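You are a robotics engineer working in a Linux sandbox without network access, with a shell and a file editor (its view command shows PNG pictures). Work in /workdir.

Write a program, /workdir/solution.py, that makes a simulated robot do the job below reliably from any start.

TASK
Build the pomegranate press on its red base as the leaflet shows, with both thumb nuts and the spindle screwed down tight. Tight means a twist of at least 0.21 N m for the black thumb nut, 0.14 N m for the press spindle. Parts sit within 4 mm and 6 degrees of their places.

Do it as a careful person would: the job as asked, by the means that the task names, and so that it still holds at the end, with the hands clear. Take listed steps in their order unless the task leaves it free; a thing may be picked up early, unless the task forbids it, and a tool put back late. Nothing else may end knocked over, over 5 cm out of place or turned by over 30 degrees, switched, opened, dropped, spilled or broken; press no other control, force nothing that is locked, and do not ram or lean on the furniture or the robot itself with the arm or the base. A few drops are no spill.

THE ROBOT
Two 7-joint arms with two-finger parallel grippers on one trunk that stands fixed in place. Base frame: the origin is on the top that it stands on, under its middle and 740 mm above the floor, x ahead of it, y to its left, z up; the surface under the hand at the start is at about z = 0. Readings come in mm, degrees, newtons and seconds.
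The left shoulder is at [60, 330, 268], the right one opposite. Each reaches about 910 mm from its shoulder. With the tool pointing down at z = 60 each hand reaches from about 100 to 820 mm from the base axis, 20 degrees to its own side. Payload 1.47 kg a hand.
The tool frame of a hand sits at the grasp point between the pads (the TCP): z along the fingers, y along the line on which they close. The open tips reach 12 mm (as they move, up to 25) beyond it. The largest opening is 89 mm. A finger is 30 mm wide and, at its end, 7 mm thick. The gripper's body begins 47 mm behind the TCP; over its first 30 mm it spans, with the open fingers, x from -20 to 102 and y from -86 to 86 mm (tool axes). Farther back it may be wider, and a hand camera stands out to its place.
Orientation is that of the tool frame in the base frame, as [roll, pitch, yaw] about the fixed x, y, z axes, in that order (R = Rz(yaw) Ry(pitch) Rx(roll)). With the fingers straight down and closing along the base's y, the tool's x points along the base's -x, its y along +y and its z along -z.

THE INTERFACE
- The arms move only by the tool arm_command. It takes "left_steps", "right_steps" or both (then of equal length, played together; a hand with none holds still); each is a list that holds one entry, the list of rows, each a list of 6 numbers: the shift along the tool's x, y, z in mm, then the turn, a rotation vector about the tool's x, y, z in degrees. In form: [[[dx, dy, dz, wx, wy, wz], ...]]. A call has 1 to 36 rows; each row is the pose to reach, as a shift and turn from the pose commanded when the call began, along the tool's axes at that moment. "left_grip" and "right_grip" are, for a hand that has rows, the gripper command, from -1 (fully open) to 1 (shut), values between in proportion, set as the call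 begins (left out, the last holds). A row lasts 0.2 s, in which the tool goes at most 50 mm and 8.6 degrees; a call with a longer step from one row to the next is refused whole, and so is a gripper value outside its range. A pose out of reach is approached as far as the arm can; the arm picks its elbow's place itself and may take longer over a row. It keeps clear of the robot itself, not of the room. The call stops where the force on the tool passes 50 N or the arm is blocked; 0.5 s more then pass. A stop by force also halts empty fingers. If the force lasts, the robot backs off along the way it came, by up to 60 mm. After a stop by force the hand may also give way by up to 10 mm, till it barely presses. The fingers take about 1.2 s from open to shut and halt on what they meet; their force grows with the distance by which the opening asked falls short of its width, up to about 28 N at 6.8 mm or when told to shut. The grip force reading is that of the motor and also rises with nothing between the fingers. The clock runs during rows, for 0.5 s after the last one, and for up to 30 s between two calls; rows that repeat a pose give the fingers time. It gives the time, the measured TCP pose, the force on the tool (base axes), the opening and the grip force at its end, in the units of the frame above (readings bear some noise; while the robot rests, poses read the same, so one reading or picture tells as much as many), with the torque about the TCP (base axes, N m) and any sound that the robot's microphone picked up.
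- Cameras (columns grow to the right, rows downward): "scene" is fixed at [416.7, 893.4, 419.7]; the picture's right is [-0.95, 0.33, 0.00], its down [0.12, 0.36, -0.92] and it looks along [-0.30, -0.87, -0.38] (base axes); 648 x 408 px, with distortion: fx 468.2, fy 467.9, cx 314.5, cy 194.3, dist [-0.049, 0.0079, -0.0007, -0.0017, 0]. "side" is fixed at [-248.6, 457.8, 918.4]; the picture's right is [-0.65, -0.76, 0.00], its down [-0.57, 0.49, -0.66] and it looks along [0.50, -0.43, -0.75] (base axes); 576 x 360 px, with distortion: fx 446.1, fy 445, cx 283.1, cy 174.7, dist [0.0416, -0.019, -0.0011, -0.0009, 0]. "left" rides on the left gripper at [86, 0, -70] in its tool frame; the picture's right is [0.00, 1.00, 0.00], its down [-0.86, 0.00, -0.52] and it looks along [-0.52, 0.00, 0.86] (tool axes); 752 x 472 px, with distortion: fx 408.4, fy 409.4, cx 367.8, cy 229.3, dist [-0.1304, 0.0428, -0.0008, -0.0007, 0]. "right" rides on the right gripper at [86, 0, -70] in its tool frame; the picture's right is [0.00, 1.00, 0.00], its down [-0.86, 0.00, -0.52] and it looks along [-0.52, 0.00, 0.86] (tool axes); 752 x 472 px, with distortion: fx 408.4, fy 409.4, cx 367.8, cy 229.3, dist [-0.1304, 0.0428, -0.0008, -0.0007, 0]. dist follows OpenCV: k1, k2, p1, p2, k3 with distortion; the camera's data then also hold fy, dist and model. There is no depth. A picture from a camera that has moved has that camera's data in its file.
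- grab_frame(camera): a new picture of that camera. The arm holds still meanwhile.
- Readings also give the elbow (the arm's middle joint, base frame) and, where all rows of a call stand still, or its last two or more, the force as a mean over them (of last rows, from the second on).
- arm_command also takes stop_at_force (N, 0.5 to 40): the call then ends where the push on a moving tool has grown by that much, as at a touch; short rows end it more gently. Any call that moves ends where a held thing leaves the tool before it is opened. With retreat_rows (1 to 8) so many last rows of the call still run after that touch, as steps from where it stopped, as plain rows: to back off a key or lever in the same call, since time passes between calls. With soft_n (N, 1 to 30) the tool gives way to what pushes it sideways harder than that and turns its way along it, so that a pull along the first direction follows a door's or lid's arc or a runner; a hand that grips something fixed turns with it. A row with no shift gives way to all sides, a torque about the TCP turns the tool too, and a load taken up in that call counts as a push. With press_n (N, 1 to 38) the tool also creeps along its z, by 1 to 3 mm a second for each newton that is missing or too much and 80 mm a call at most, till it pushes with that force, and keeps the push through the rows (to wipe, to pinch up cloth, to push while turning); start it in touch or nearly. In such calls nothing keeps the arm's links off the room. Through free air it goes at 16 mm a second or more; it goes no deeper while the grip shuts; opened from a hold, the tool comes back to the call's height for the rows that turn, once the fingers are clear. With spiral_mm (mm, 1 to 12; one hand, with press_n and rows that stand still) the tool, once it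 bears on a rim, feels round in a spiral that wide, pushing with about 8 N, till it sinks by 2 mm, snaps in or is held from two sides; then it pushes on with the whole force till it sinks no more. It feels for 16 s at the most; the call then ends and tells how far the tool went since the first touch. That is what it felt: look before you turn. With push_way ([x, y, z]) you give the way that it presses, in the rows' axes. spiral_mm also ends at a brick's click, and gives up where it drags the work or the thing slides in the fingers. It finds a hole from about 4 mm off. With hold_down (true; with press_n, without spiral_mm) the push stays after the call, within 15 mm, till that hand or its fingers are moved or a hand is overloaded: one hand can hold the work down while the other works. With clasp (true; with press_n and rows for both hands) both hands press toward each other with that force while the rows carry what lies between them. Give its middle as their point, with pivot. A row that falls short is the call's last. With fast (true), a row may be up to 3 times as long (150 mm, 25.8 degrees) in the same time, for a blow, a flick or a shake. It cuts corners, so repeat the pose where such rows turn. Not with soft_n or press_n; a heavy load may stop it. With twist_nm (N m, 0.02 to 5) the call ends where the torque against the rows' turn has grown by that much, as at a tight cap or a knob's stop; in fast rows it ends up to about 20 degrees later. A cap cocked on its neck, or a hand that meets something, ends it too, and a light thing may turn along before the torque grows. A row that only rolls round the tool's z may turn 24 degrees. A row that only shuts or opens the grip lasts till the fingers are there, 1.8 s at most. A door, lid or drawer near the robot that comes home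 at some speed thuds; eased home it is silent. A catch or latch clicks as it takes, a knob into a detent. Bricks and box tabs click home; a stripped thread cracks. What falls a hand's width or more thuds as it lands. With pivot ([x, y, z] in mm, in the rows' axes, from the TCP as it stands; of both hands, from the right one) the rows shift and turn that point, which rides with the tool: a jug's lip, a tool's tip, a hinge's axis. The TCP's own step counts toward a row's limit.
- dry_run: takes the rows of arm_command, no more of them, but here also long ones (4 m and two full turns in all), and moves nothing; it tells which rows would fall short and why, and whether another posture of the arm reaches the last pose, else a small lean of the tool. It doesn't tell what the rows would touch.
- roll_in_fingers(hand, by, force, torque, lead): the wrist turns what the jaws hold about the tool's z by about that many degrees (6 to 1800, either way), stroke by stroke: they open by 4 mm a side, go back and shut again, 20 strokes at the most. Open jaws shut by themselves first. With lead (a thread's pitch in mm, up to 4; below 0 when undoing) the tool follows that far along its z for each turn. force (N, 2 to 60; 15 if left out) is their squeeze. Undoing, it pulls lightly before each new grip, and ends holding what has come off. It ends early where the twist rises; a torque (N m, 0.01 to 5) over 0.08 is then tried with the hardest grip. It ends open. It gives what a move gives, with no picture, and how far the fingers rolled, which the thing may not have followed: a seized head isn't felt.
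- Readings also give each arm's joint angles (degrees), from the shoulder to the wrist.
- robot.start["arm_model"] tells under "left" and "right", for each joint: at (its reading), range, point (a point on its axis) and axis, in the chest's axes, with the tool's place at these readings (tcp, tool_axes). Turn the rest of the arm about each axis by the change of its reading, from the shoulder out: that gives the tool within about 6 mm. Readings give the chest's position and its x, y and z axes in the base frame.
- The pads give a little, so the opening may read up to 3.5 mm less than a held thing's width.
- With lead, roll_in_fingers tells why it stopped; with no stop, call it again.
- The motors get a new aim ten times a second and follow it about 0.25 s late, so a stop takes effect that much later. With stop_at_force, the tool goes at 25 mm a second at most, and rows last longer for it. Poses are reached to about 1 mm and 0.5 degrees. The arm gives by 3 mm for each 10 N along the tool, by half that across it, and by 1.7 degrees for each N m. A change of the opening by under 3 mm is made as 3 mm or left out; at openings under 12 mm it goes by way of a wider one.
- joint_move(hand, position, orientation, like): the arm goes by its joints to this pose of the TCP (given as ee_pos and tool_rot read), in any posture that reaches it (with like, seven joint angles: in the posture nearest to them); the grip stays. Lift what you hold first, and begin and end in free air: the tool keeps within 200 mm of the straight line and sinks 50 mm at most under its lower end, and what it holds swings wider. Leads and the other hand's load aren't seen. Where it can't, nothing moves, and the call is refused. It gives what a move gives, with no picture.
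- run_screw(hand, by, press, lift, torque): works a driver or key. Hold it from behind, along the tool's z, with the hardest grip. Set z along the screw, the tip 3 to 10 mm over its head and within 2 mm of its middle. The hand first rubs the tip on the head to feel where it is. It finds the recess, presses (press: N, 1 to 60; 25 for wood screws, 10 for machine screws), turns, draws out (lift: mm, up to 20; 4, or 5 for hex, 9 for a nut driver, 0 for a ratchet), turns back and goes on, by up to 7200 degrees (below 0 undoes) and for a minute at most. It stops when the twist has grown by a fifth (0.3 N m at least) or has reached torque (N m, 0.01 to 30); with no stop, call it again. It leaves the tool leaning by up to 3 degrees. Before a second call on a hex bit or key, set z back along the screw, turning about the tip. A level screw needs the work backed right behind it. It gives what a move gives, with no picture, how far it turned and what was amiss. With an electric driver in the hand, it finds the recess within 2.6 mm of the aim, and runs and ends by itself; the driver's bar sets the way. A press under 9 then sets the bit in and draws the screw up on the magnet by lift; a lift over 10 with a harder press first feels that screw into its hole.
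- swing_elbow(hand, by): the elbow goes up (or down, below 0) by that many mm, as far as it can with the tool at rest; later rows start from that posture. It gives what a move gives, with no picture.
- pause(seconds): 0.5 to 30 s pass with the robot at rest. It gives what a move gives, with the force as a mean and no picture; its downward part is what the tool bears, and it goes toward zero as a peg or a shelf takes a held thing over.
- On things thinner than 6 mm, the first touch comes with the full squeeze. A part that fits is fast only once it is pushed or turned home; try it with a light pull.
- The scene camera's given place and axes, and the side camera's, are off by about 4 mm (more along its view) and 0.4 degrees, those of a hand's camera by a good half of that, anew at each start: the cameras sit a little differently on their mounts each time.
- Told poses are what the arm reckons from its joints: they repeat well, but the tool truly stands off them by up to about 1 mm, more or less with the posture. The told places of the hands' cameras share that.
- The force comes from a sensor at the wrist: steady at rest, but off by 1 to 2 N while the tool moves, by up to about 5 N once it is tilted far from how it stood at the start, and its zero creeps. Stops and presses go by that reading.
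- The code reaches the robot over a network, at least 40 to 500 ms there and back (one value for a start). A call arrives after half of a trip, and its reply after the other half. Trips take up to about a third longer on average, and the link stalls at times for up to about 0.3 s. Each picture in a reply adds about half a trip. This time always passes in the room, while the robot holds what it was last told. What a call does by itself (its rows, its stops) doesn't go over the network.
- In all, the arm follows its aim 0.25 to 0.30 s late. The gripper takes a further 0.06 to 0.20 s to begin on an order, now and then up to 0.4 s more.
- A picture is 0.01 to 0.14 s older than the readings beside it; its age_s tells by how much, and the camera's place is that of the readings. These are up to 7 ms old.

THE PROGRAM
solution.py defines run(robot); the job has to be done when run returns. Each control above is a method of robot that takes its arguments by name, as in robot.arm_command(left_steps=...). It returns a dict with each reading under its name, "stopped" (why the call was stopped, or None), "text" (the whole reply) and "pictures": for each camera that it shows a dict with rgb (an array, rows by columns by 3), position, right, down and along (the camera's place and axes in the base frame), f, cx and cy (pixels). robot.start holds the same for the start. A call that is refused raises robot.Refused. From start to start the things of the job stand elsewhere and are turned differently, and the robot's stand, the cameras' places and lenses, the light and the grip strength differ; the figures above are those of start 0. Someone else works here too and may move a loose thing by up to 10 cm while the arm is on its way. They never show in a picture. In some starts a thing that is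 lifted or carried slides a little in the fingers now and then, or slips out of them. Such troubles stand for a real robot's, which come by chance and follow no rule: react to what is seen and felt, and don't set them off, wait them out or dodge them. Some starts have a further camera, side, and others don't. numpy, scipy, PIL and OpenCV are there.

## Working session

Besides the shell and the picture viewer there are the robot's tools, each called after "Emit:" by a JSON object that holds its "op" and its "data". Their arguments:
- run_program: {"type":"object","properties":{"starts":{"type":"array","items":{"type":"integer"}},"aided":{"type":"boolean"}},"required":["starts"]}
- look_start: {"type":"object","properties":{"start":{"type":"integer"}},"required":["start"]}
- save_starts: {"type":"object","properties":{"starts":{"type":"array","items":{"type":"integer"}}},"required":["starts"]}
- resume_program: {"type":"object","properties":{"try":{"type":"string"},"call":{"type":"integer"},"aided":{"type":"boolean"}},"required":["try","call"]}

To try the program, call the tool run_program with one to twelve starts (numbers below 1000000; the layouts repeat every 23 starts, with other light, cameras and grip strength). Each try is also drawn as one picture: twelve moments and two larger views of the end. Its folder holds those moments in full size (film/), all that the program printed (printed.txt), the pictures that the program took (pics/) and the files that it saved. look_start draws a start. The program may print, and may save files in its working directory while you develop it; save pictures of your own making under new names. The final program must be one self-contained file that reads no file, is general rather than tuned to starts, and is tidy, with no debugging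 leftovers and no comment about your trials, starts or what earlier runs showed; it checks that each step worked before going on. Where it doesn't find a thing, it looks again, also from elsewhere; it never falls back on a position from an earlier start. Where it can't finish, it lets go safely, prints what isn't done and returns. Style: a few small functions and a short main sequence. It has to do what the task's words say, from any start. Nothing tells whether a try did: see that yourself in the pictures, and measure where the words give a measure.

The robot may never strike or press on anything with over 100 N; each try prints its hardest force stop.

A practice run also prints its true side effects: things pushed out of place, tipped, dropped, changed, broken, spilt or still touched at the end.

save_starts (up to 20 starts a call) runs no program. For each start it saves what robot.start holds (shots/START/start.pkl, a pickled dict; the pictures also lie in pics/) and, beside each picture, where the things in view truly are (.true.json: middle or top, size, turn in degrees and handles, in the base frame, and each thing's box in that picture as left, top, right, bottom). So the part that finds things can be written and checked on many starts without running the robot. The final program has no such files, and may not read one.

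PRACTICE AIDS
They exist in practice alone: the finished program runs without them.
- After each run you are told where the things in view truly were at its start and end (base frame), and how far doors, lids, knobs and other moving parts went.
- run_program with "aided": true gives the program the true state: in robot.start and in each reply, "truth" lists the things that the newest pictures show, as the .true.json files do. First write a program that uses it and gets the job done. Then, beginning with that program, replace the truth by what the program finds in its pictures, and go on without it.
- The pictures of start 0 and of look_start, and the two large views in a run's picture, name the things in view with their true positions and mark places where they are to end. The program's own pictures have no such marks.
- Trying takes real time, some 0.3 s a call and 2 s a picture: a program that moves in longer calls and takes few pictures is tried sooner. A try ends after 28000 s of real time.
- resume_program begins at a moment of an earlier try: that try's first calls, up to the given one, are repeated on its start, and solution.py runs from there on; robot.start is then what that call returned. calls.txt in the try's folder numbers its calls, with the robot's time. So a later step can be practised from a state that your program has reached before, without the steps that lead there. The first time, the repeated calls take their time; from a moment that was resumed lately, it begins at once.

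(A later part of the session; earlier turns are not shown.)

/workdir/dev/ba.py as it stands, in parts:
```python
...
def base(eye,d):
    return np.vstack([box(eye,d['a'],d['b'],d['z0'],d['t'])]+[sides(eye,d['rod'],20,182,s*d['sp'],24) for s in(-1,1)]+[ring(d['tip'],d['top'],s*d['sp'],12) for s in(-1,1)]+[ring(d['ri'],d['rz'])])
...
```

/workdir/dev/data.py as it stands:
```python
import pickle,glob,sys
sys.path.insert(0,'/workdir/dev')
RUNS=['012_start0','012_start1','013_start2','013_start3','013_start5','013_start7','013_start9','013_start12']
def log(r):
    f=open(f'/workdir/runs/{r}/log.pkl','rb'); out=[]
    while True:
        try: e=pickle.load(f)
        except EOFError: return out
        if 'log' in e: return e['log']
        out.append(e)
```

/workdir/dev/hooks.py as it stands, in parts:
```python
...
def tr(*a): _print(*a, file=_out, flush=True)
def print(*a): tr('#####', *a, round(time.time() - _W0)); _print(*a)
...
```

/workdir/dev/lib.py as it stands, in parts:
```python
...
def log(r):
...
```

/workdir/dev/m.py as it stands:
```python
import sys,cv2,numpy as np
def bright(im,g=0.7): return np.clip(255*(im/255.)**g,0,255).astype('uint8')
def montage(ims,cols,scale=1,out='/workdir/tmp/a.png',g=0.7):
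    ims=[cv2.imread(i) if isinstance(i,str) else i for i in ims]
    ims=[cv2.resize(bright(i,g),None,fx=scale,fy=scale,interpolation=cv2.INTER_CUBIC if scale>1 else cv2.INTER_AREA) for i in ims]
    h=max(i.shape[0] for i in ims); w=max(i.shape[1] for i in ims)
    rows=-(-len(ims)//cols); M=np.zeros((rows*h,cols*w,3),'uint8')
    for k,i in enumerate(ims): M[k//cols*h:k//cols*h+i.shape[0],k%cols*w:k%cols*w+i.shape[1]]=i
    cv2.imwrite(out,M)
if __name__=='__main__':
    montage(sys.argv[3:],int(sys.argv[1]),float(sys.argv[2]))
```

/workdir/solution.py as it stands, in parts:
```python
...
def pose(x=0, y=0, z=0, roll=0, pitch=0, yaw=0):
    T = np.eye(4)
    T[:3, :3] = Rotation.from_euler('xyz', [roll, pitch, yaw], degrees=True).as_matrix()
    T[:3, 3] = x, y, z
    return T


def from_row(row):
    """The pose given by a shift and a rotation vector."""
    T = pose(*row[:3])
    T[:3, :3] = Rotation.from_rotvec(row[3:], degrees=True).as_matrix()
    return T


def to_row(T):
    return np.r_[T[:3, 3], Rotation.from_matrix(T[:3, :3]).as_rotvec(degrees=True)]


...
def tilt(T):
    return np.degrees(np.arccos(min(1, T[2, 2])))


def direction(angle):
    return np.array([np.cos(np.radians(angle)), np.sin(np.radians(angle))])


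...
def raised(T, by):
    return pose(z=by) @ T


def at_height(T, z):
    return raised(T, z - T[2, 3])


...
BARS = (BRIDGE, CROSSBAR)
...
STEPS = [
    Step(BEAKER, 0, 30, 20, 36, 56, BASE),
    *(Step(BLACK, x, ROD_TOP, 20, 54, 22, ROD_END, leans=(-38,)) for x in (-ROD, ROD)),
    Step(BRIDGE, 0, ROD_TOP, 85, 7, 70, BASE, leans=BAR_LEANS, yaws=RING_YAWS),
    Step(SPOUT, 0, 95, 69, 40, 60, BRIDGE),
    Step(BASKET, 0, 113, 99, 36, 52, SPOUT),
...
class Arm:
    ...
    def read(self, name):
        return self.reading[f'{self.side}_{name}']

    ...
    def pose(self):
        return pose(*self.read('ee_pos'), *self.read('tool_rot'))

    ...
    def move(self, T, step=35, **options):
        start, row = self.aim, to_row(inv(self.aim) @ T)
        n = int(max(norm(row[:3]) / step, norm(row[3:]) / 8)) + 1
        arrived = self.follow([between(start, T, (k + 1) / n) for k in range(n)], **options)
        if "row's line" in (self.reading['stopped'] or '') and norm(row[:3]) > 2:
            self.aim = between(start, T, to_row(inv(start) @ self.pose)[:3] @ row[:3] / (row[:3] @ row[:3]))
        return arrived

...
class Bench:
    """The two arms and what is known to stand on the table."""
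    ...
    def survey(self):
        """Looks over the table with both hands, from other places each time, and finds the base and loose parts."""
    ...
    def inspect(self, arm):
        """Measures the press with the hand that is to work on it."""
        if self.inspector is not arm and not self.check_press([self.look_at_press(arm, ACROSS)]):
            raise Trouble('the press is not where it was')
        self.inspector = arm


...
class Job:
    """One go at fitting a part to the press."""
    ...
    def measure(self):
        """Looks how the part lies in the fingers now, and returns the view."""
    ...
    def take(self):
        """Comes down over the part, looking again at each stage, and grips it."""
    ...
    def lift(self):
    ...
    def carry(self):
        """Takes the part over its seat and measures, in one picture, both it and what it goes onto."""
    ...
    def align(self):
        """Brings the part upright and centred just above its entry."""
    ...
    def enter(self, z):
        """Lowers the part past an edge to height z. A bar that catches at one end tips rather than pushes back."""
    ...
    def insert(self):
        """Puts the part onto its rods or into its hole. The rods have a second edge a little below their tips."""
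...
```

```bash
cd /workdir && awk '/==  crossbar/{f=1} f{print} /does not go into/{if(f)exit}' runs/019_start9/trace.txt | grep -v '  look' | sed -e 's/stopped in row \([0-9]*\).*as much as was asked.*/TOUCH\1/' -e 's/ \[-\?[0-9]*, -\?[0-9]*, -\?[0-9]*, -\?[0-9]*, -\?[0-9]*, -\?[0-9]*, -\?[0-9]*\]//' | tr -s ' ' | cut -c1-190 | head -90
```

```text
== crossbar left grasp yaw 0 lean 12 goal yaw 0
 joints jump<use t=778.5 r [ 400. -519.8 330.2] 60.1 w 88.9 F [-0.1, -0.2, 0.4] M [0.03, -0.03, 0.01] 
 joints jump<look_at_press t=781.7 l [241.2 115.9 300.1] 2.1 w 88.4 F [0.2, 0.2, -0.7] M [-0.02, 0.06, 0.01] 
 fit check_press<inspect base q=0.83 [241.7 117. -0. ] yaw -88.2 tilt 0.0 moved [ 0.3 0.8 -0. ] [ 0. 0. -0.4] true-> [-0.7 0. 1.5] tilt 0 yaw -88.0
 joints jump<take t=786.8 l [241.1 320.4 289.3] -168.7 w 88.4 F [0.0, 0.2, -0.6] M [-0.02, 0.02, 0.01] 
 jump<take t=787.6 l [241. 320.2 255. ] -168.8 w 88.4 F [0.2, 0.0, -0.6] M [0.0, 0.06, 0.0] 
 grip<take t=789.2 l [241. 320.3 254.8] -168.8 w 35.9 F [0.3, 0.1, -0.6] M [-0.01, 0.07, 0.0] 
 take<run t=796.1 l [240.7 320.3 96.7] -168.8 w 35.9 F [0.0, 0.2, -0.6] M [-0.03, 0.03, 0.02] 
 fit take<run crossbar q=0.89 [237.9 320.3 13.4] yaw -168.7 tilt 0.0 moved [-0.2 0.6 0.1] [0. 0. 0.1] true-> [ 0.1 -0.3 0.6] tilt 0 yaw 11.0
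 take<run t=799.4 l [241. 321.4 64.1] -168.8 w 35.9 F [0.1, 0.0, -0.4] M [0.0, 0.05, 0.01] 
 fit take<run crossbar q=0.90 [237.6 320.1 13.2] yaw -168.7 tilt 0.0 moved [-0.4 -0.2 -0.2] [ 0. -0. 0.] true-> [ 0.4 -0.1 0.8] tilt 0 yaw 11.0
 take<run t=802.4 l [240. 320.5 35.4] -168.8 w 35.9 F [0.0, 0.3, -0.4] M [-0.04, 0.03, 0.01] 
 fit take<run crossbar q=0.86 [237.5 320.4 13.4] yaw -168.7 tilt 0.0 moved [-0. 0.3 0.2] [-0. -0. 0.] true-> [ 0.5 -0.4 0.6] tilt 0 yaw 11.0
 take<run t=804.7 l [240.9 320.7 35.5] -168.9 w 35.9 F [0.2, 0.2, -0.3] M [-0.03, 0.04, 0.01] 
 grip<take t=805.9 l [241.1 320.8 35.6] -168.9 w 28.1 F [-0.1, 0.2, 0.0] M [-0.03, 0.04, 0.01] 
 lift<run t=807.2 l [240.6 320.9 71.2] -168.8 w 28.1 F [0.1, 0.1, -2.6] M [-0.02, 0.04, 0.01] 
 lift<run t=809.0 l [266. 320.8 100.9] -168.8 w 28.1 F [0.2, 0.2, -2.6] M [-0.04, 0.06, 0.01] 
 lift<run t=810.6 l [265.8 320.5 254.7] -168.8 w 28.1 F [0.3, 0.1, -2.3] M [-0.01, 0.06, 0.0] 
 fit measure<lift crossbar q=0.91 [262.7 319.8 232.8] yaw -168.7 tilt 0.0 moved [-0.5 -0. 0.3] [0. 0. 0.1] true-> [0.3 0.2 0.2] tilt 0 yaw 11.0
 swing<carry t=815.9 l [242.5 120.3 254.5] -88.0 w 28.1 F [0.1, 0.4, -1.9] M [-0.05, 0.02, 0.0] 
 swing<carry t=816.7 l [242.6 120.5 254.7] -88.1 w 28.1 F [0.1, 0.3, -2.1] M [-0.04, 0.04, 0.0] 
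 fit measure<carry crossbar q=0.90 [242.7 117. 232.6] yaw -88.0 tilt 0.3 moved [-0. 0.1 0. ] [ 0. -0.1 -0. ] true-> [0.3 0.9 0.4] tilt 0 yaw 92.0
 align<insert t=820.8 l [241.9 120.5 225.8] -88.1 w 28.1 F [0.0, 0.0, -2.1] M [0.0, 0.02, 0.0] 
 fit measure<align crossbar q=0.91 [242. 117.1 203.8] yaw -88.0 tilt 0.3 moved [ 0. -0.1 -0.1] [0. 0. 0.] true-> [0. 0.9 1.2] tilt 0 yaw 92.0
 enter<insert t=824.4 l [241.7 120.1 210.7] -88.1 w 28.1 F [-0.2, 0.1, -2.1] M [-0.02, 0.03, 0.03] 
 fit measure<enter crossbar q=0.90 [241.6 116.7 187.9] yaw -88.0 tilt 0.3 moved [ 0. -0. -0.] [-0. 0. 0.] true-> [0.4 0.4 1.1] tilt 0 yaw 92.0
 ENTER to 188 level 187.9 True
 enter<insert t=828.0 l [241.5 120.3 205.9] -88.4 w 28.1 F [0.1, -0.6, -2.2] M [-0.05, 0.02, 0.01] TOUCH1
 fit measure<enter crossbar q=0.87 [241.5 116.8 184.2] yaw -88.1 tilt 1.7 moved [-0. 0. 0.1] [0. 1.6 0.1] true-> [0.5 0.4 0.8] tilt 2 yaw 92.0
 feel_round<enter t=831.1 l [241.6 120.5 208.8] -88.3 w 28.1 F [-0.1, 0.2, -2.2] M [-0.04, 0.02, 0.01] 
 feel_round<enter t=837.1 l [241.7 121. 206.8] -88.1 w 28.1 F [-3.5, -0.5, -2.4] M [-0.08, 0.12, 0.17] TOUCH27
 FEEL at 186.5 level 184.9 slant 0.5
 enter<insert t=838.1 l [241.8 121.1 205.4] -88.2 w 28.1 F [-3.1, -0.8, -2.7] M [-0.02, 0.09, 0.01] TOUCH1
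 fit measure<enter crossbar q=0.89 [241.7 116.9 183.5] yaw -87.8 tilt 0.2 moved [-0. -0. 0.] [0.1 0.2 0.1] true-> [0.3 0.1 0.5] tilt 0 yaw 92.0
 feel_round<enter t=841.2 l [241.6 121.1 205.7] -88.3 w 28.1 F [-6.0, -4.9, -4.0] M [-0.13, 0.14, 0.54] 
 feel_round<enter t=844.7 l [241.5 121.1 205.6] -88.5 w 28.1 F [-4.0, -3.1, -2.1] M [-0.1, 0.1, 0.29] TOUCH15
 FEEL at 183.8 level 183.7 slant 0.2
 enter<insert t=845.9 l [241.6 121.1 204.8] -88.5 w 28.1 F [-3.9, -3.6, -2.2] M [-0.04, 0.11, 0.27] TOUCH1
 fit measure<enter crossbar q=0.90 [241.6 116.9 182.8] yaw -87.9 tilt 0.1 moved [-0. -0. 0.] [0. 0.1 0.2] true-> [0.4 0.1 0.2] tilt 0 yaw 92.0
 feel_round<enter t=849.0 l [241.7 121.1 204.7] -88.4 w 28.1 F [-6.2, -4.6, -2.7] M [-0.06, 0.16, 0.44] 
 feel_round<enter t=850.2 l [241.8 121. 205.1] -88.5 w 28.1 F [-1.3, -0.2, -2.0] M [-0.05, 0.07, 0.03] TOUCH3
 FEEL at 183.0 level 183.2 slant 0.2
 ENTER to 181 level 183.2 False
 insert<run t=851.7 l [241.6 121.1 225.5] -88.5 w 28.1 F [0.1, 0.1, -2.1] M [-0.03, 0.03, 0.0] 
 align<insert t=852.5 l [241.6 121. 225.4] -88.5 w 28.1 F [0.2, 0.0, -2.2] M [0.0, 0.04, 0.0] 
 fit measure<align crossbar q=0.90 [241.5 116.7 203.6] yaw -87.9 tilt 0.2 moved [0. 0. 0.] [0.1 0.3 0.1] true-> [0.5 1.3 0.4] tilt 0 yaw 92.0
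 enter<insert t=856.1 l [241.5 121.3 208.9] -88.9 w 28.1 F [-1.1, -0.2, -2.0] M [-0.03, 0.01, 0.09] 
 fit measure<enter crossbar q=0.89 [241.4 117. 187.2] yaw -88.1 tilt 0.2 moved [-0. -0. -0.] [-0. -0. -0.] true-> [0.5 1. 0.8] tilt 0 yaw 92.0
 ENTER to 188 level 187.2 True
 enter<insert t=859.4 l [241.6 121.3 208. ] -88.7 w 28.1 F [0.2, 0.2, -2.5] M [-0.05, 0.05, 0.0] TOUCH1
 fit measure<enter crossbar q=0.90 [241.8 117.1 186.1] yaw -87.8 tilt 0.3 moved [ 0. -0. 0.] [ 0. -0.2 0. ] true-> [0.1 0.9 0.9] tilt 0 yaw 92.0
 feel_round<enter t=862.6 l [241.6 121.2 209. ] -88.7 w 28.1 F [-1.7, 0.3, -2.8] M [-0.09, 0.05, 0.13] 
 feel_round<enter t=868.3 l [242.1 120.4 207.1] -88.4 w 28.1 F [-3.7, -0.2, -1.7] M [-0.05, 0.08, 0.08] TOUCH26
 FEEL at 186.4 level 185.2 slant 0.3
 enter<insert t=869.3 l [242.1 120.6 206.7] -88.5 w 28.1 F [-3.9, -0.2, -1.5] M [-0.01, 0.07, 0.08] TOUCH1
 fit measure<enter crossbar q=0.88 [242. 116.4 185. ] yaw -88.0 tilt 1.4 moved [-0. 0. 0.1] [ 0.1 1.4 -0. ] true-> [0. 0.7 1. ] tilt 2 yaw 92.0
 feel_round<enter t=872.7 l [241.4 122. 209.2] -89.0 w 28.1 F [-6.6, -1.2, -1.6] M [-0.04, 0.14, 0.45] 
 feel_round<enter t=875.6 l [241.1 120.9 207.7] -89.0 w 28.1 F [-3.7, 0.0, -2.2] M [-0.04, 0.06, 0.27] TOUCH12
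 FEEL at 186.9 level 186.0 slant 0.3
 enter<insert t=876.6 l [241.7 121.1 206.8] -88.6 w 28.1 F [-2.3, 0.3, -3.0] M [-0.1, 0.05, 0.18] TOUCH1
 fit measure<enter crossbar q=0.88 [241.5 116.1 185.4] yaw -88.3 tilt 1.9 moved [-0. 0.1 0.1] [ 0.2 2.1 -0.1] true-> [-0.5 1.2 0.6] tilt 2 yaw 92.0
 feel_round<enter t=879.9 l [242.3 121.7 209.5] -88.4 w 28.1 F [-6.7, -0.4, -2.6] M [-0.1, 0.1, 0.5] 
 feel_round<enter t=885.4 l [241.9 120.5 207.9] -88.5 w 28.1 F [-4.2, 0.1, -2.2] M [-0.05, 0.08, 0.31] TOUCH24
 FEEL at 188.0 level 186.6 slant 0.2
 ENTER to 181 level 186.6 False
 insert<run t=886.7 l [243.3 120.5 226.1] -88.9 w 28.1 F [0.0, 0.2, -2.2] M [-0.05, 0.01, 0.01] 
 align<insert t=887.6 l [242.8 122.5 225.3] -89.4 w 28.1 F [0.3, 0.3, -2.3] M [-0.05, 0.04, -0.01] 
 fit measure<align crossbar q=0.88 [242.7 117. 204.3] yaw -88.9 tilt 0.1 moved [0. 0.1 0. ] [0. 0. 0.1] true-> [0.3 1. 0.7] tilt 0 yaw 91.0
 enter<insert t=891.7 l [242.4 122.1 210.7] -88.9 w 28.1 F [-0.1, -0.3, -2.4] M [-0.03, 0.01, 0.01] TOUCH1
 fit measure<enter crossbar q=0.86 [242.4 116.9 190.3] yaw -88.7 tilt 3.0 moved [0. 0.2 0.4] [ 0. 3.1 -0.3] true-> [-0.5 0.5 0.8] tilt 3 yaw 91.0
 feel_round<enter t=894.9 l [242.1 123.5 216.2] -88.4 w 28.1 F [-0.2, 0.2, -2.2] M [-0.04, 0.0, 0.02] 
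 feel_round<enter t=902.7 l [243.2 122.1 214.3] -88.4 w 28.1 F [-0.8, 0.3, -1.1] M [-0.13, 0.09, -0.14] 
 FEEL at 194.3 level 193.8 slant 0.3
 enter<insert t=903.7 l [243. 122.1 214.4] -88.7 w 28.1 F [-1.4, -0.1, -2.2] M [-0.02, 0.05, -0.1] TOUCH1
 fit measure<enter crossbar q=0.79 [243.2 115.8 193.8] yaw -88.8 tilt 2.0 moved [-0. 0.1 0.3] [-0.1 2.4 -0.1] true-> [-0.2 0.5 0.2] tilt 2 yaw 91.0
 feel_round<enter t=906.9 l [241.7 123.4 217.5] -88.2 w 28.1 F [0.0, 0.2, -2.2] M [-0.05, 0.02, 0.01] 
 feel_round<enter t=914.7 l [243.8 123.5 215.4] -88.2 w 28.1 F [-0.1, 0.2, -2.5] M [-0.06, 0.01, 0.01] 
 FEEL at 196.5 level 195.4 slant 0.4
 enter<insert t=915.8 l [243.4 122.8 214.1] -88.2 w 28.1 F [-0.1, 0.0, -1.8] M [-0.11, -0.01, 0.03] TOUCH1
 fit measure<enter crossbar q=0.78 [243.4 115.8 194.1] yaw -88.1 tilt 0.2 moved [-0. -0.3 -0.1] [-0.1 -0.1 0. ] true-> [-0.4 0.2 -0.1] tilt 0 yaw 92.0
 feel_round<enter t=918.8 l [241.7 124.3 215.4] -88.2 w 28.1 F [0.1, 0.2, -2.2] M [-0.04, 0.04, 0.0] 
 feel_round<enter t=924.8 l [242.1 124.1 213. ] -88.1 w 28.1 F [-3.5, -0.5, -2.3] M [-0.07, 0.1, 0.05] TOUCH27
 FEEL at 194.4 level 193.0 slant 0.2
 ENTER to 188 level 193.0 False
 insert<run t=925.8 l [242.8 125.7 223.8] -88.0 w 28.1 F [0.0, 0.2, -2.4] M [-0.04, 0.03, 0.01] 
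 align<insert t=926.6 l [242.7 125.5 223.9] -88.0 w 28.1 F [0.1, 0.1, -2.2] M [-0.03, 0.03, 0.0] 
 fit measure<align crossbar q=0.80 [242.7 118.3 203.8] yaw -87.9 tilt 0.1 moved [-0. 0. -0.] [-0.1 -0. 0. ] true-> [0.3 0.7 1.2] tilt 0 yaw 92.0
 align<insert t=929.8 l [241.8 124.7 223.5] -88.5 w 28.1 F [0.1, 0.0, -2.2] M [-0.01, 0.02, 0.0] 
 fit measure<align crossbar q=0.80 [241.9 117.7 203.6] yaw -88.4 tilt 0.3 moved [-0. 0.1 0. ] [-0.1 -0. -0. ] true-> [0.1 0.4 0.4] tilt 0 yaw 92.0
 enter<insert t=933.4 l [242.4 124.1 210. ] -88.6 w 28.1 F [-0.2, 0.1, 1.5] M [0.1, 0.04, 0.01] 
```

```bash
cd /workdir && cat > dev/seg.sh <<'E'
#!/bin/bash
# seg.sh RUN 'start pattern' 'end pattern' [nth start]
awk -v a="$2" -v b="$3" -v n="${4:-1}" 'index($0,a){c++} c>=n{print; if(index($0,b))exit}' /workdir/runs/$1/trace.txt | grep -v '  look' | sed -e 's/stopped in row \([0-9]*\).*as much as was asked.*/TOUCH\1/' -e 's/ \[-\?[0-9]*, -\?[0-9]*, -\?[0-9]*, -\?[0-9]*, -\?[0-9]*, -\?[0-9]*, -\?[0-9]*\]//' -e 's/<[a-z_]*//' -e 's/moved.*true/true/' | tr -s ' ' | cut -c1-${W:-170}
E
chmod +x dev/seg.sh; grep -m1 'as much as was asked' runs/019_start9/trace.txt | cut -c150-; dev/seg.sh 019_start7 '==  black' 'does not go' | sed -n 14,62p; echo; dev/seg.sh 019_start16 '==  funnel' 'does not go' | sed -n 20,60p
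```

```text
(right hand): the force on the tool changed by as much as was asked; the commanded pose now lies on the row's line, as far along as t
 lift t=156.7 r [ 372. -188.6 295.4] -69.9 w 20.4 F [0.4, -0.1, -1.3] M [-0.06, 0.02, -0.03] 
 fit measure black spacer q=0.91 [ 375.1 -196.5 228.6] yaw -179.9 tilt 0.3 true-> [-0.1 0.4 -0.5] tilt 3 yaw 178.0
 swing t=163.5 r [279.5 162.1 296. ] 149.2 w 20.4 F [0.2, -0.3, -0.8] M [0.08, 0.06, -0.02] 
 swing t=164.3 r [278.6 162.6 295.7] 149.3 w 20.4 F [0.3, -0.6, -0.8] M [0.11, 0.07, -0.04] 
 fit measure black spacer q=0.91 [272.8 166. 227.4] yaw 39.3 tilt 0.2 true-> [ 1.3 -1.1 -0.3] tilt 4 yaw 37.0
 fit carry rod q=0.57 [269. 167.9 0. ] yaw 39.3 tilt 0.0 moved [-1.5 1.1 0. ] [-0. -0. -0.] 
 align t=167.9 r [275.6 163.8 271.7] 149.4 w 20.4 F [0.2, -0.1, -0.6] M [0.03, 0.04, 0.0] 
 fit measure black spacer q=0.89 [269.2 167.7 203.7] yaw 39.3 tilt 1.9 true-> [ 0.8 -1.2 0.4] tilt 4 yaw 37.0
 align t=170.6 r [273.6 165.4 273.6] 149.3 w 20.4 F [0.0, -0.1, -0.8] M [0.05, 0.06, -0.01] 
 fit measure black spacer q=0.91 [269. 168.2 204.6] yaw 39.3 tilt 0.3 true-> [ 0.9 -1.1 -0.5] tilt 3 yaw 37.0
 enter t=174.1 r [274.4 165.1 262.9] 149.3 w 20.4 F [0.2, -0.9, -0.3] M [0.0, -0.02, -0.03] TOUCH1
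 fit measure black spacer q=0.91 [268.3 169. 194.5] yaw 39.3 tilt 3.1 true-> [ 0.2 -0.1 0.7] tilt 3 yaw 37.0
 feel_round t=177.0 r [272.1 166.6 265. ] 149.3 w 20.4 F [0.0, -0.1, -0.7] M [0.04, 0.04, -0.02] 
 feel_round t=184.9 r [272.6 165.6 262.6] 149.3 w 20.4 F [-0.3, -0.3, -0.9] M [0.08, 0.07, -0.02] 
 FEEL at 194.5 level 193.4 slant 0.1
 enter t=185.8 r [271.2 166.4 257.4] 149.2 w 20.4 F [0.1, -0.4, -0.5] M [0.01, -0.04, -0.03] 
 ENTER to 188 level 188.2 True
 enter t=186.7 r [271.3 166.6 250.5] 149.3 w 20.4 F [0.5, -0.4, -0.5] M [0.03, 0.03, 0.0] 
 ENTER to 181 level 181.3 True
 set_down t=193.6 r [272.1 166.3 97. ] 149.3 w 20.4 F [-0.2, -2.7, 5.2] M [0.1, 0.05, -0.04] 
 set_down t=194.6 r [272.2 166.1 96.8] 149.2 w 20.4 F [0.2, -1.0, -0.4] M [0.14, 0.05, -0.04] TOUCH1
 set_down t=195.5 r [271.6 165.9 97.9] 149.3 w 20.4 F [0.7, -1.1, -1.1] M [0.08, 0.02, -0.04] 
 set_down t=196.3 r [271.7 166.1 98.4] 149.3 w 20.4 F [0.2, -0.6, -0.7] M [0.05, 0.02, -0.03] 
 fit measure black spacer q=0.73 [269.4 167.6 29.2] yaw 39.3 tilt 0.0 true-> [ 0.6 -0.6 0.9] tilt 0 yaw 37.0
 set_down t=199.2 r [272.3 166.3 96.9] 149.2 w 20.4 F [0.1, -0.9, -0.6] M [0.15, 0.07, -0.04] TOUCH1
 set_down t=200.1 r [271.8 166.1 99.1] 149.3 w 20.4 F [-0.2, -0.2, -0.7] M [0.06, 0.02, -0.03] 
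 set_down t=200.9 r [271.7 166.1 98.7] 149.3 w 20.4 F [-0.1, -0.3, -0.7] M [0.07, 0.04, -0.03] 
 fit measure black spacer q=0.73 [269.4 167.6 29.5] yaw 39.3 tilt 0.0 true-> [ 0.6 -0.6 0.6] tilt 0 yaw 37.0
 set_down t=203.9 r [272.1 165.9 96.7] 149.3 w 20.4 F [0.4, -0.8, -0.3] M [0.11, 0.08, -0.03] TOUCH1
 set_down t=204.7 r [271.6 165.8 98.4] 149.3 w 20.4 F [0.5, -0.5, -1.0] M [0.04, 0.03, -0.01] 
 set_down t=205.6 r [271.8 166.1 98.8] 149.3 w 20.4 F [0.1, -0.4, -0.8] M [0.06, 0.03, -0.03] 
 fit measure black spacer q=0.73 [269.4 167.5 29.5] yaw 39.3 tilt 0.0 true-> [ 0.6 -0.5 0.6] tilt 0 yaw 37.0
 set_down t=208.8 r [272.1 166.1 96.9] 149.3 w 20.4 F [0.4, -0.9, -0.5] M [0.12, 0.07, -0.03] TOUCH1
 set_down t=209.6 r [272.1 165.9 99.2] 149.3 w 20.4 F [-0.3, -0.3, -0.5] M [0.06, -0.02, -0.04] 
 set_down t=210.5 r [272. 165.9 98.7] 149.3 w 20.4 F [-0.1, -0.1, -0.6] M [0.04, 0.01, -0.02] 
 fit measure black spacer q=0.73 [269.6 167.4 29.6] yaw 39.3 tilt 0.0 true-> [ 0.4 -0.4 0.5] tilt 0 yaw 37.0
 DOWN rest 20.0 level 29.6 False
 insert t=220.2 r [271.1 165.8 273.2] 149.2 w 20.4 F [0.2, -0.4, -0.7] M [0.07, 0.07, -0.03] 
 align t=221.0 r [271.1 166.8 272.9] 149.3 w 20.4 F [0.1, -0.4, -0.5] M [0.08, 0.02, -0.03] 
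 fit measure black spacer q=0.92 [268.7 168.2 203.7] yaw 39.3 tilt 0.0 true-> [ 0.3 -0.2 0.4] tilt 0 yaw 37.0
 enter t=224.1 r [271.5 166.4 257.2] 149.3 w 20.4 F [0.1, -0.2, -0.8] M [0.05, 0.05, -0.02] 
 ENTER to 188 level 188.0 True
 enter t=225.2 r [271.4 166.1 250.1] 149.3 w 20.4 F [0.3, -0.2, -0.6] M [0.03, 0.04, 0.0] 
 ENTER to 181 level 180.9 True
 set_down t=232.1 r [272.2 166.1 96.9] 149.3 w 20.4 F [0.1, -1.9, 4.3] M [0.07, 0.09, 0.01] 
 set_down t=233.1 r [272.4 165.9 96.8] 149.2 w 20.4 F [0.4, -1.2, 0.2] M [0.15, 0.06, -0.02] TOUCH1
 set_down t=234.0 r [271.7 166. 97.6] 149.3 w 20.4 F [1.6, -1.1, -1.2] M [0.06, 0.04, -0.02] 
 set_down t=234.8 r [271.6 165.8 98.6] 149.3 w 20.4 F [0.9, -0.9, -0.8] M [0.03, 0.04, -0.01] 
 fit measure black spacer q=0.73 [269.3 167.4 29.4] yaw 39.3 tilt 0.0 true-> [ 0.6 -0.4 0.7] tilt 0 yaw 37.0

 swing t=372.4 l [252.2 96.1 255.2] 131.2 w 69.7 F [0.6, -0.1, -1.2] M [0.01, 0.1, 0.01] 
 swing t=373.6 l [252.6 96.6 255.2] 131.3 w 69.7 F [0.6, 0.0, -1.0] M [0.01, 0.09, 0.01] 
 fit measure funnel bridge q=0.82 [252.1 97.5 239.7] yaw 96.3 tilt 0.7 true-> [-0. -0.5 0.3] tilt 0 yaw -84.0
 fit carry base q=0.78 [251.5 97.9 -0. ] yaw -84.3 tilt 0.0 true-> [-0.5 -0.9 1.5] tilt 0 yaw -84.0
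 align t=380.5 l [252.8 96.9 219.6] 130.8 w 69.7 F [0.1, -0.2, -0.8] M [0.03, 0.02, 0.0] 
 fit measure funnel bridge q=0.81 [252. 97.8 204.4] yaw 95.8 tilt 0.1 true-> [-0. -0.8 0.6] tilt 0 yaw -84.0
 enter t=386.4 l [251.8 97.4 203.2] 130.7 w 69.7 F [0.5, 0.0, -0.4] M [0.05, 0.05, -0.01] 
 fit measure funnel bridge q=0.84 [250.9 98.5 188. ] yaw 95.2 tilt 4.1 true-> [-0.1 -0.2 0. ] tilt 4 yaw -85.0
 feel_round t=391.9 l [251.5 97.4 209.9] 131.2 w 69.7 F [0.0, -0.1, -1.6] M [0.02, 0.01, 0.01] 
 feel_round t=400.1 l [253. 96.7 207.3] 130.9 w 69.7 F [-2.0, 1.5, -1.1] M [0.03, 0.05, -0.15] 
 FEEL at 193.5 level 191.9 slant 0.4
 enter t=401.3 l [252.2 96.7 204.1] 131.2 w 69.7 F [0.7, -0.3, -0.2] M [0.07, 0.08, -0.02] 
 fit measure funnel bridge q=0.84 [251.4 97.6 188.4] yaw 94.9 tilt 4.1 true-> [ 0.4 -0.3 0.6] tilt 4 yaw -85.0
 feel_round t=406.5 l [251.2 98.4 209.7] 132.0 w 69.7 F [0.4, 0.3, -1.2] M [-0.04, 0.07, -0.01] 
 feel_round t=414.6 l [253.1 97.2 207.9] 131.7 w 69.7 F [-1.6, 2.0, -0.8] M [-0.02, 0.07, -0.14] 
 FEEL at 194.0 level 192.6 slant 0.1
 enter t=415.8 l [252.3 98.1 203.7] 131.9 w 69.4 F [0.3, -0.3, -0.8] M [0.05, 0.04, -0.01] 
 fit measure funnel bridge q=0.82 [251.8 98.5 188.3] yaw 94.5 tilt 4.3 true-> [ 1. -0.2 -0.3] tilt 4 yaw -86.0
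 feel_round t=421.0 l [250.8 99. 209.7] 133.2 w 69.4 F [0.2, -0.2, -1.1] M [0.03, 0.03, 0.0] 
 feel_round t=429.2 l [252.1 97.6 207.7] 133.0 w 69.4 F [-0.8, 1.3, -1.1] M [0.06, 0.11, -0.1] 
 FEEL at 194.1 level 192.4 slant 0.3
 ENTER to 188 level 192.4 False
 insert t=430.7 l [253.3 98.2 219.2] 133.2 w 69.4 F [0.3, -0.3, -1.4] M [0.05, 0.05, -0.01] 
 align t=431.8 l [251. 98.7 218.5] 133.2 w 69.4 F [0.4, -0.3, -1.3] M [0.04, 0.07, -0.01] 
 fit measure funnel bridge q=0.85 [251.3 98.3 203.2] yaw 95.0 tilt 3.9 true-> [ 0.5 -1. 0.8] tilt 4 yaw -85.0
 align t=437.2 l [250.8 99.2 219.3] 133.7 w 69.4 F [0.0, 0.2, -1.1] M [-0.02, 0.02, 0.0] 
 fit measure funnel bridge q=0.85 [251.4 97.8 204.2] yaw 95.6 tilt 0.2 true-> [ 0.5 -0.8 -0.2] tilt 1 yaw -84.0
 enter t=442.7 l [250.8 99. 202.9] 133.7 w 69.4 F [0.2, 0.0, -0.9] M [0.04, 0.03, -0.01] 
 fit measure funnel bridge q=0.86 [251.4 98. 187.7] yaw 94.7 tilt 4.9 true-> [ 0.3 -0.7 0.3] tilt 5 yaw -85.0
 feel_round t=448.0 l [250.1 99.9 210.1] 134.9 w 69.4 F [0.3, -0.2, -1.2] M [0.04, 0.06, 0.0] 
 feel_round t=456.2 l [251.5 99.4 208.4] 134.9 w 69.4 F [0.0, 0.2, -1.1] M [-0.03, 0.02, -0.01] 
 FEEL at 194.3 level 193.4 slant 0.4
 enter t=457.8 l [251.3 99.1 207.7] 134.7 w 69.4 F [-0.9, 0.3, 0.0] M [-0.02, 0.05, -0.09] TOUCH1
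 fit measure funnel bridge q=0.87 [252.7 97. 192.9] yaw 95.5 tilt 0.6 true-> [ 0.3 -0. 0.1] tilt 1 yaw -84.0
 feel_round t=462.9 l [250.6 100.4 209.4] 134.8 w 69.4 F [0.4, -0.2, -0.9] M [0.04, 0.08, -0.01] 
 feel_round t=471.1 l [251.5 99.1 207.6] 134.9 w 69.4 F [0.1, 0.3, -1.2] M [-0.04, 0.04, -0.02] 
 FEEL at 193.7 level 192.7 slant 0.1
 enter t=472.2 l [250.6 100. 203.6] 135.0 w 68.7 F [1.9, -1.3, 0.4] M [0.0, -0.01, 0.09] 
 fit measure funnel bridge q=0.86 [251.8 98.2 188.7] yaw 94.3 tilt 4.0 true-> [-0. 0.1 0.3] tilt 4 yaw -86.0
 feel_round t=477.4 l [249.1 100.5 209.2] 136.0 w 68.7 F [0.4, -0.1, -1.1] M [0.03, 0.08, -0.02] 
 feel_round t=485.7 l [250.7 99.7 207.3] 136.0 w 68.7 F [0.1, -0.3, -1.1] M [0.04, 0.03, 0.0] 
```

```bash
cd /workdir && for s in 1 2 3 5 7 9 12 14 16 19 21 18; do echo -n "$s: "; awk '/^==/{printf " | %s", substr($2,1,5)} /FEEL/{printf "f"} /ENTER.*False/{printf "E"} /DOWN.*False/{printf "D"} /THREAD False/{printf "T"} /WRENCH False/{printf "W"} /#####/{if($0!~/in place|built/)printf "!"}' runs/019_start$s/trace.txt; echo; done; grep -h 'WRENCH True' runs/019*/trace.txt | awk '{printf "%s/%s ", $4, $6}'; echo; grep -n 'left the tool\|slid in\|tipped in\|not in the fingers\|thud' runs/019*/trace.txt | cut -c1-130
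```

```text
1:  | juice | black | black | funne | drip | seed | plung | brass | brass | crossfffEfff | thumb | thumb | spind
2:  | juice | black | black | funne | drip! | drip | seed | plung | brass | brass | cross | thumb | thumb! | thumb | spind
3:  | juice | blackf | black | funne | drip | seed | plung | brass | brassf | crossf | thumb | thumb | spind
5:  | juice | blackf | black | funnefffEffffEff | drip | seed | plung | brassf | brassf | cross | thumb | thumb | spind
7:  | juice | blackfDDfDD! | blackff | black | funne | drip | seed | plung | brassf | brass | cross! | crossfffEfffEfffEffffE! | crossfffEfffEfffEfffE! | crossfffffEfffEfffEfffffE! | cross! | crossffffEf | thumb | thumb | spind! | spind
9:  | juice | blackf | black | funne | drip | seed | plung! | plung | brassf | brassf | crossfffEfffEfffEfffE! | crossf | thumb | thumb | spind
12:  | juice | blackf | black | funne | drip | seed | plung | brassf | brass | crossfffEff | thumb | thumb | spind
14:  | juice | blackf | black | funne | drip | seed | plung | brass | brass | cross | thumbW | thumb | spind
16:  | juice | blackf | black | funnefffEfffEfffEfffE! | funneff | drip | seed | plung | brass | brass! | brassf | crossfffEf | thumb | thumb | spind
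19:  | juice | blackf | black | funne | drip | seed | plung | brass | brass | crossfffEfffEfffEfffE! | crossfffEf | thumb | thumb | spind
21:  | juice | black | black | funne | drip | seed | plung | brass | brass | crossfffffEfffEfffEffffE! | crossfffEffffE | thumb | thumb | spind
18:  | juice | blackffffEf | black | funne | drip | seed | plung | brassf | brassf | cross! | cross! | cross! | cross! | cross! | cross!!
0.43/1692 0.4/1885 0.89/2004 0.44/1754 0.39/1888 0.4/1982 0.39/1898 0.41/1824 0.56/2001 0.41/1701 0.41/1933 0.56/2013 0.44/1698 0.39/1893 0.4/2010 0.4/1685 0.44/1978 0.77/2013 0.4/1662 0.4/1842 0.85/1999 0.43/1770 0.4/1876 0.79/1962 0.41/1696 0.39/1791 0.35/2010 0.43/1976 0.4/1907 0.4/1675 0.39/1985 0.88/2011 
runs/019_start16/trace.txt:612:  lift<run t=1182.9 r [ 357.6 -349.3  124. ] 169.8 w 0.0 F [-0.1, -0.7, 0.9] M [0.12, -0.01, -0.03]
runs/019_start2/trace.txt:242:  swing<carry t=443.6 r [289.4  -2.8 281.2] -164.3 w 15.8 F [0.3, -0.2, -0.2] M [0.01, 0.06, 0.0] [3
runs/019_start2/trace.txt:687:  lift<run t=1239.4 l [358.7  95.9  96.6] 139.8 w 0.0 F [0.3, 1.2, 0.0] M [-0.22, 0.06, -0.01] [34, 
runs/019_start7/trace.txt:702:##### crossbar: it has slid in the fingers 1846
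runs/019_start7/trace.txt:1286:  lift<run t=2002.2 l [228.1 281.1  71.8] 138.5 w 0.0 F [-1.2, 0.7, -0.1] M [-0.11, -0.19, -0.02] [
runs/019_start7/trace.txt:1671:##### spindle: it has slid in the fingers 5199
```

```bash
cd /workdir && grep -m1 -o 'the commanded pose now lies.*' runs/019_start9/calls.txt runs/019_start9/trace.txt runs/019_start9/printed.txt | head -2; cat > dev/x_probe.py <<'E'

def _probe(job, idle, zero, level):
    arm = job.arm
    for name, way in (('perp', (0, .3, 0, 0, 0, 0)), ('along', (.3, 0, 0, 0, 0, 0)), ('yaw', (0, 0, 0, 0, 0, .2))):
        if name == 'yaw' and job.step.shape not in BARS: continue
        home = arm.aim; P = at_height(job.place, level); hits = []
        for sign in 1, -1:
            for k in range(1, 13):
                arm.move(P @ from_row(np.array(way) * sign * k) @ inv(P) @ home)
                off = to_row(inv(P) @ arm.pose @ inv(home) @ P); F = P[:3, :3].T @ (arm.force - idle); M = arm.read('ft_torque')[2] - zero
                tr(f'PROBE {level} {name} {sign * k * max(way):+.1f} told {off[0]:+.2f} {off[1]:+.2f} {off[2]:+.2f} yaw {off[5]:+.2f} F {F[0]:+.1f} {F[1]:+.1f} {F[2]:+.1f} M {M:+.2f}')
                if norm(F[:2]) > 4 or abs(M) > .35: break
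            hits.append(sign * k)
            arm.move(home)
        arm.move(P @ from_row(np.array(way) * sum(hits) / 2) @ inv(P) @ home)
def _run(robot):
    bench = Bench(robot); bench.survey()
    x, y = bench.base.pose[:2, 3]
    which = min({(255, 122): 9, (241, 117): 9, (256, 90): 9, (251, 97): 3, (244, 113): 3, (308, 170): 1, (297, 148): 7}.items(), key=lambda kv: np.hypot(kv[0][0] - x, kv[0][1] - y))[1]
    job = Job(bench, STEPS[which if which != 1 else 2]); arm = job.arm
    bench.inspect(arm); job.take(); job.lift(); job.carry()
    for k in range(4):
        job.align(); idle, zero = arm.force, arm.read('ft_torque')[2]
        if job.enter(188.5): break
        arm.move(raised(arm.aim, 204 - job.level))
        job.place = pose(*direction(120 * k) * .8) @ job.place
    print(arm.reading['text'][-600:])
    _probe(job, idle, zero, 188); job.measure()
    arm.move(raised(arm.aim, -10), stop_at_force=6); tr(arm.reading['stopped']); job.measure()
    _probe(job, idle, zero, 178); job.measure()
    P = at_height(job.place, 188); home = arm.aim
    for d in (.5, 1, 1.5, -.5, -1, -1.5):
        arm.move(raised(home, 10)); arm.move(P @ pose(y=d) @ inv(P) @ raised(home, 10)); F = P[:3, :3].T @ (arm.force - idle)
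        ok = arm.move(raised(arm.aim, -10), stop_at_force=5); job.measure()
        tr('PROBE shoulder', d, F, ok, round(job.level, 1), round(job.slant, 1))
E
cat src/*.py dev/hooks.py dev/x_probe.py > solution.py; python3 -m py_compile solution.py
python3 - <<'E'
import sys; sys.path.insert(0,'/workdir/dev')
from lib import *
L=log('019_start7')
for k,e in enumerate(L[:34]):
    if 'measure' in e['tag']: T=pose(*e['pos'],*e['rpy']); print(k,e['tag'],e['pos'],round(tilt(T@pose(pitch=180)),1))
E
```

```text
runs/019_start9/trace.txt:the commanded pose now lies on the row's line, as far along as t
11 measure<lift [98.5, -193.4, 275.8] 30.0
12 measure<carry [249.9, 91.9, 274.8] 30.0
13 measure<align [249.5, 92.3, 86.4] 29.9
18 measure<lift [372.2, -188.4, 295.4] 38.3
19 measure<carry [278.7, 162.6, 295.7] 37.8
20 measure<align [275.9, 163.8, 272.2] 37.8
21 measure<align [273.9, 165.2, 273.3] 36.2
22 measure<enter [274.0, 165.6, 263.4] 36.2
23 measure<set_down [271.7, 166.1, 98.4] 33.1
24 measure<set_down [271.8, 166.1, 98.7] 33.1
25 measure<set_down [271.8, 166.0, 98.7] 33.1
26 measure<set_down [272.0, 165.9, 98.8] 33.1
27 measure<align [271.1, 166.7, 272.9] 33.1
28 measure<set_down [271.7, 165.9, 98.6] 33.1
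29 measure<set_down [271.7, 166.1, 98.5] 33.1
30 measure<set_down [271.7, 166.1, 98.6] 33.1
31 measure<set_down [272.1, 166.0, 98.9] 33.1
32 measure<align [271.6, 166.7, 273.4] 33.1
33 measure<enter [271.3, 166.3, 255.3] 33.1
```

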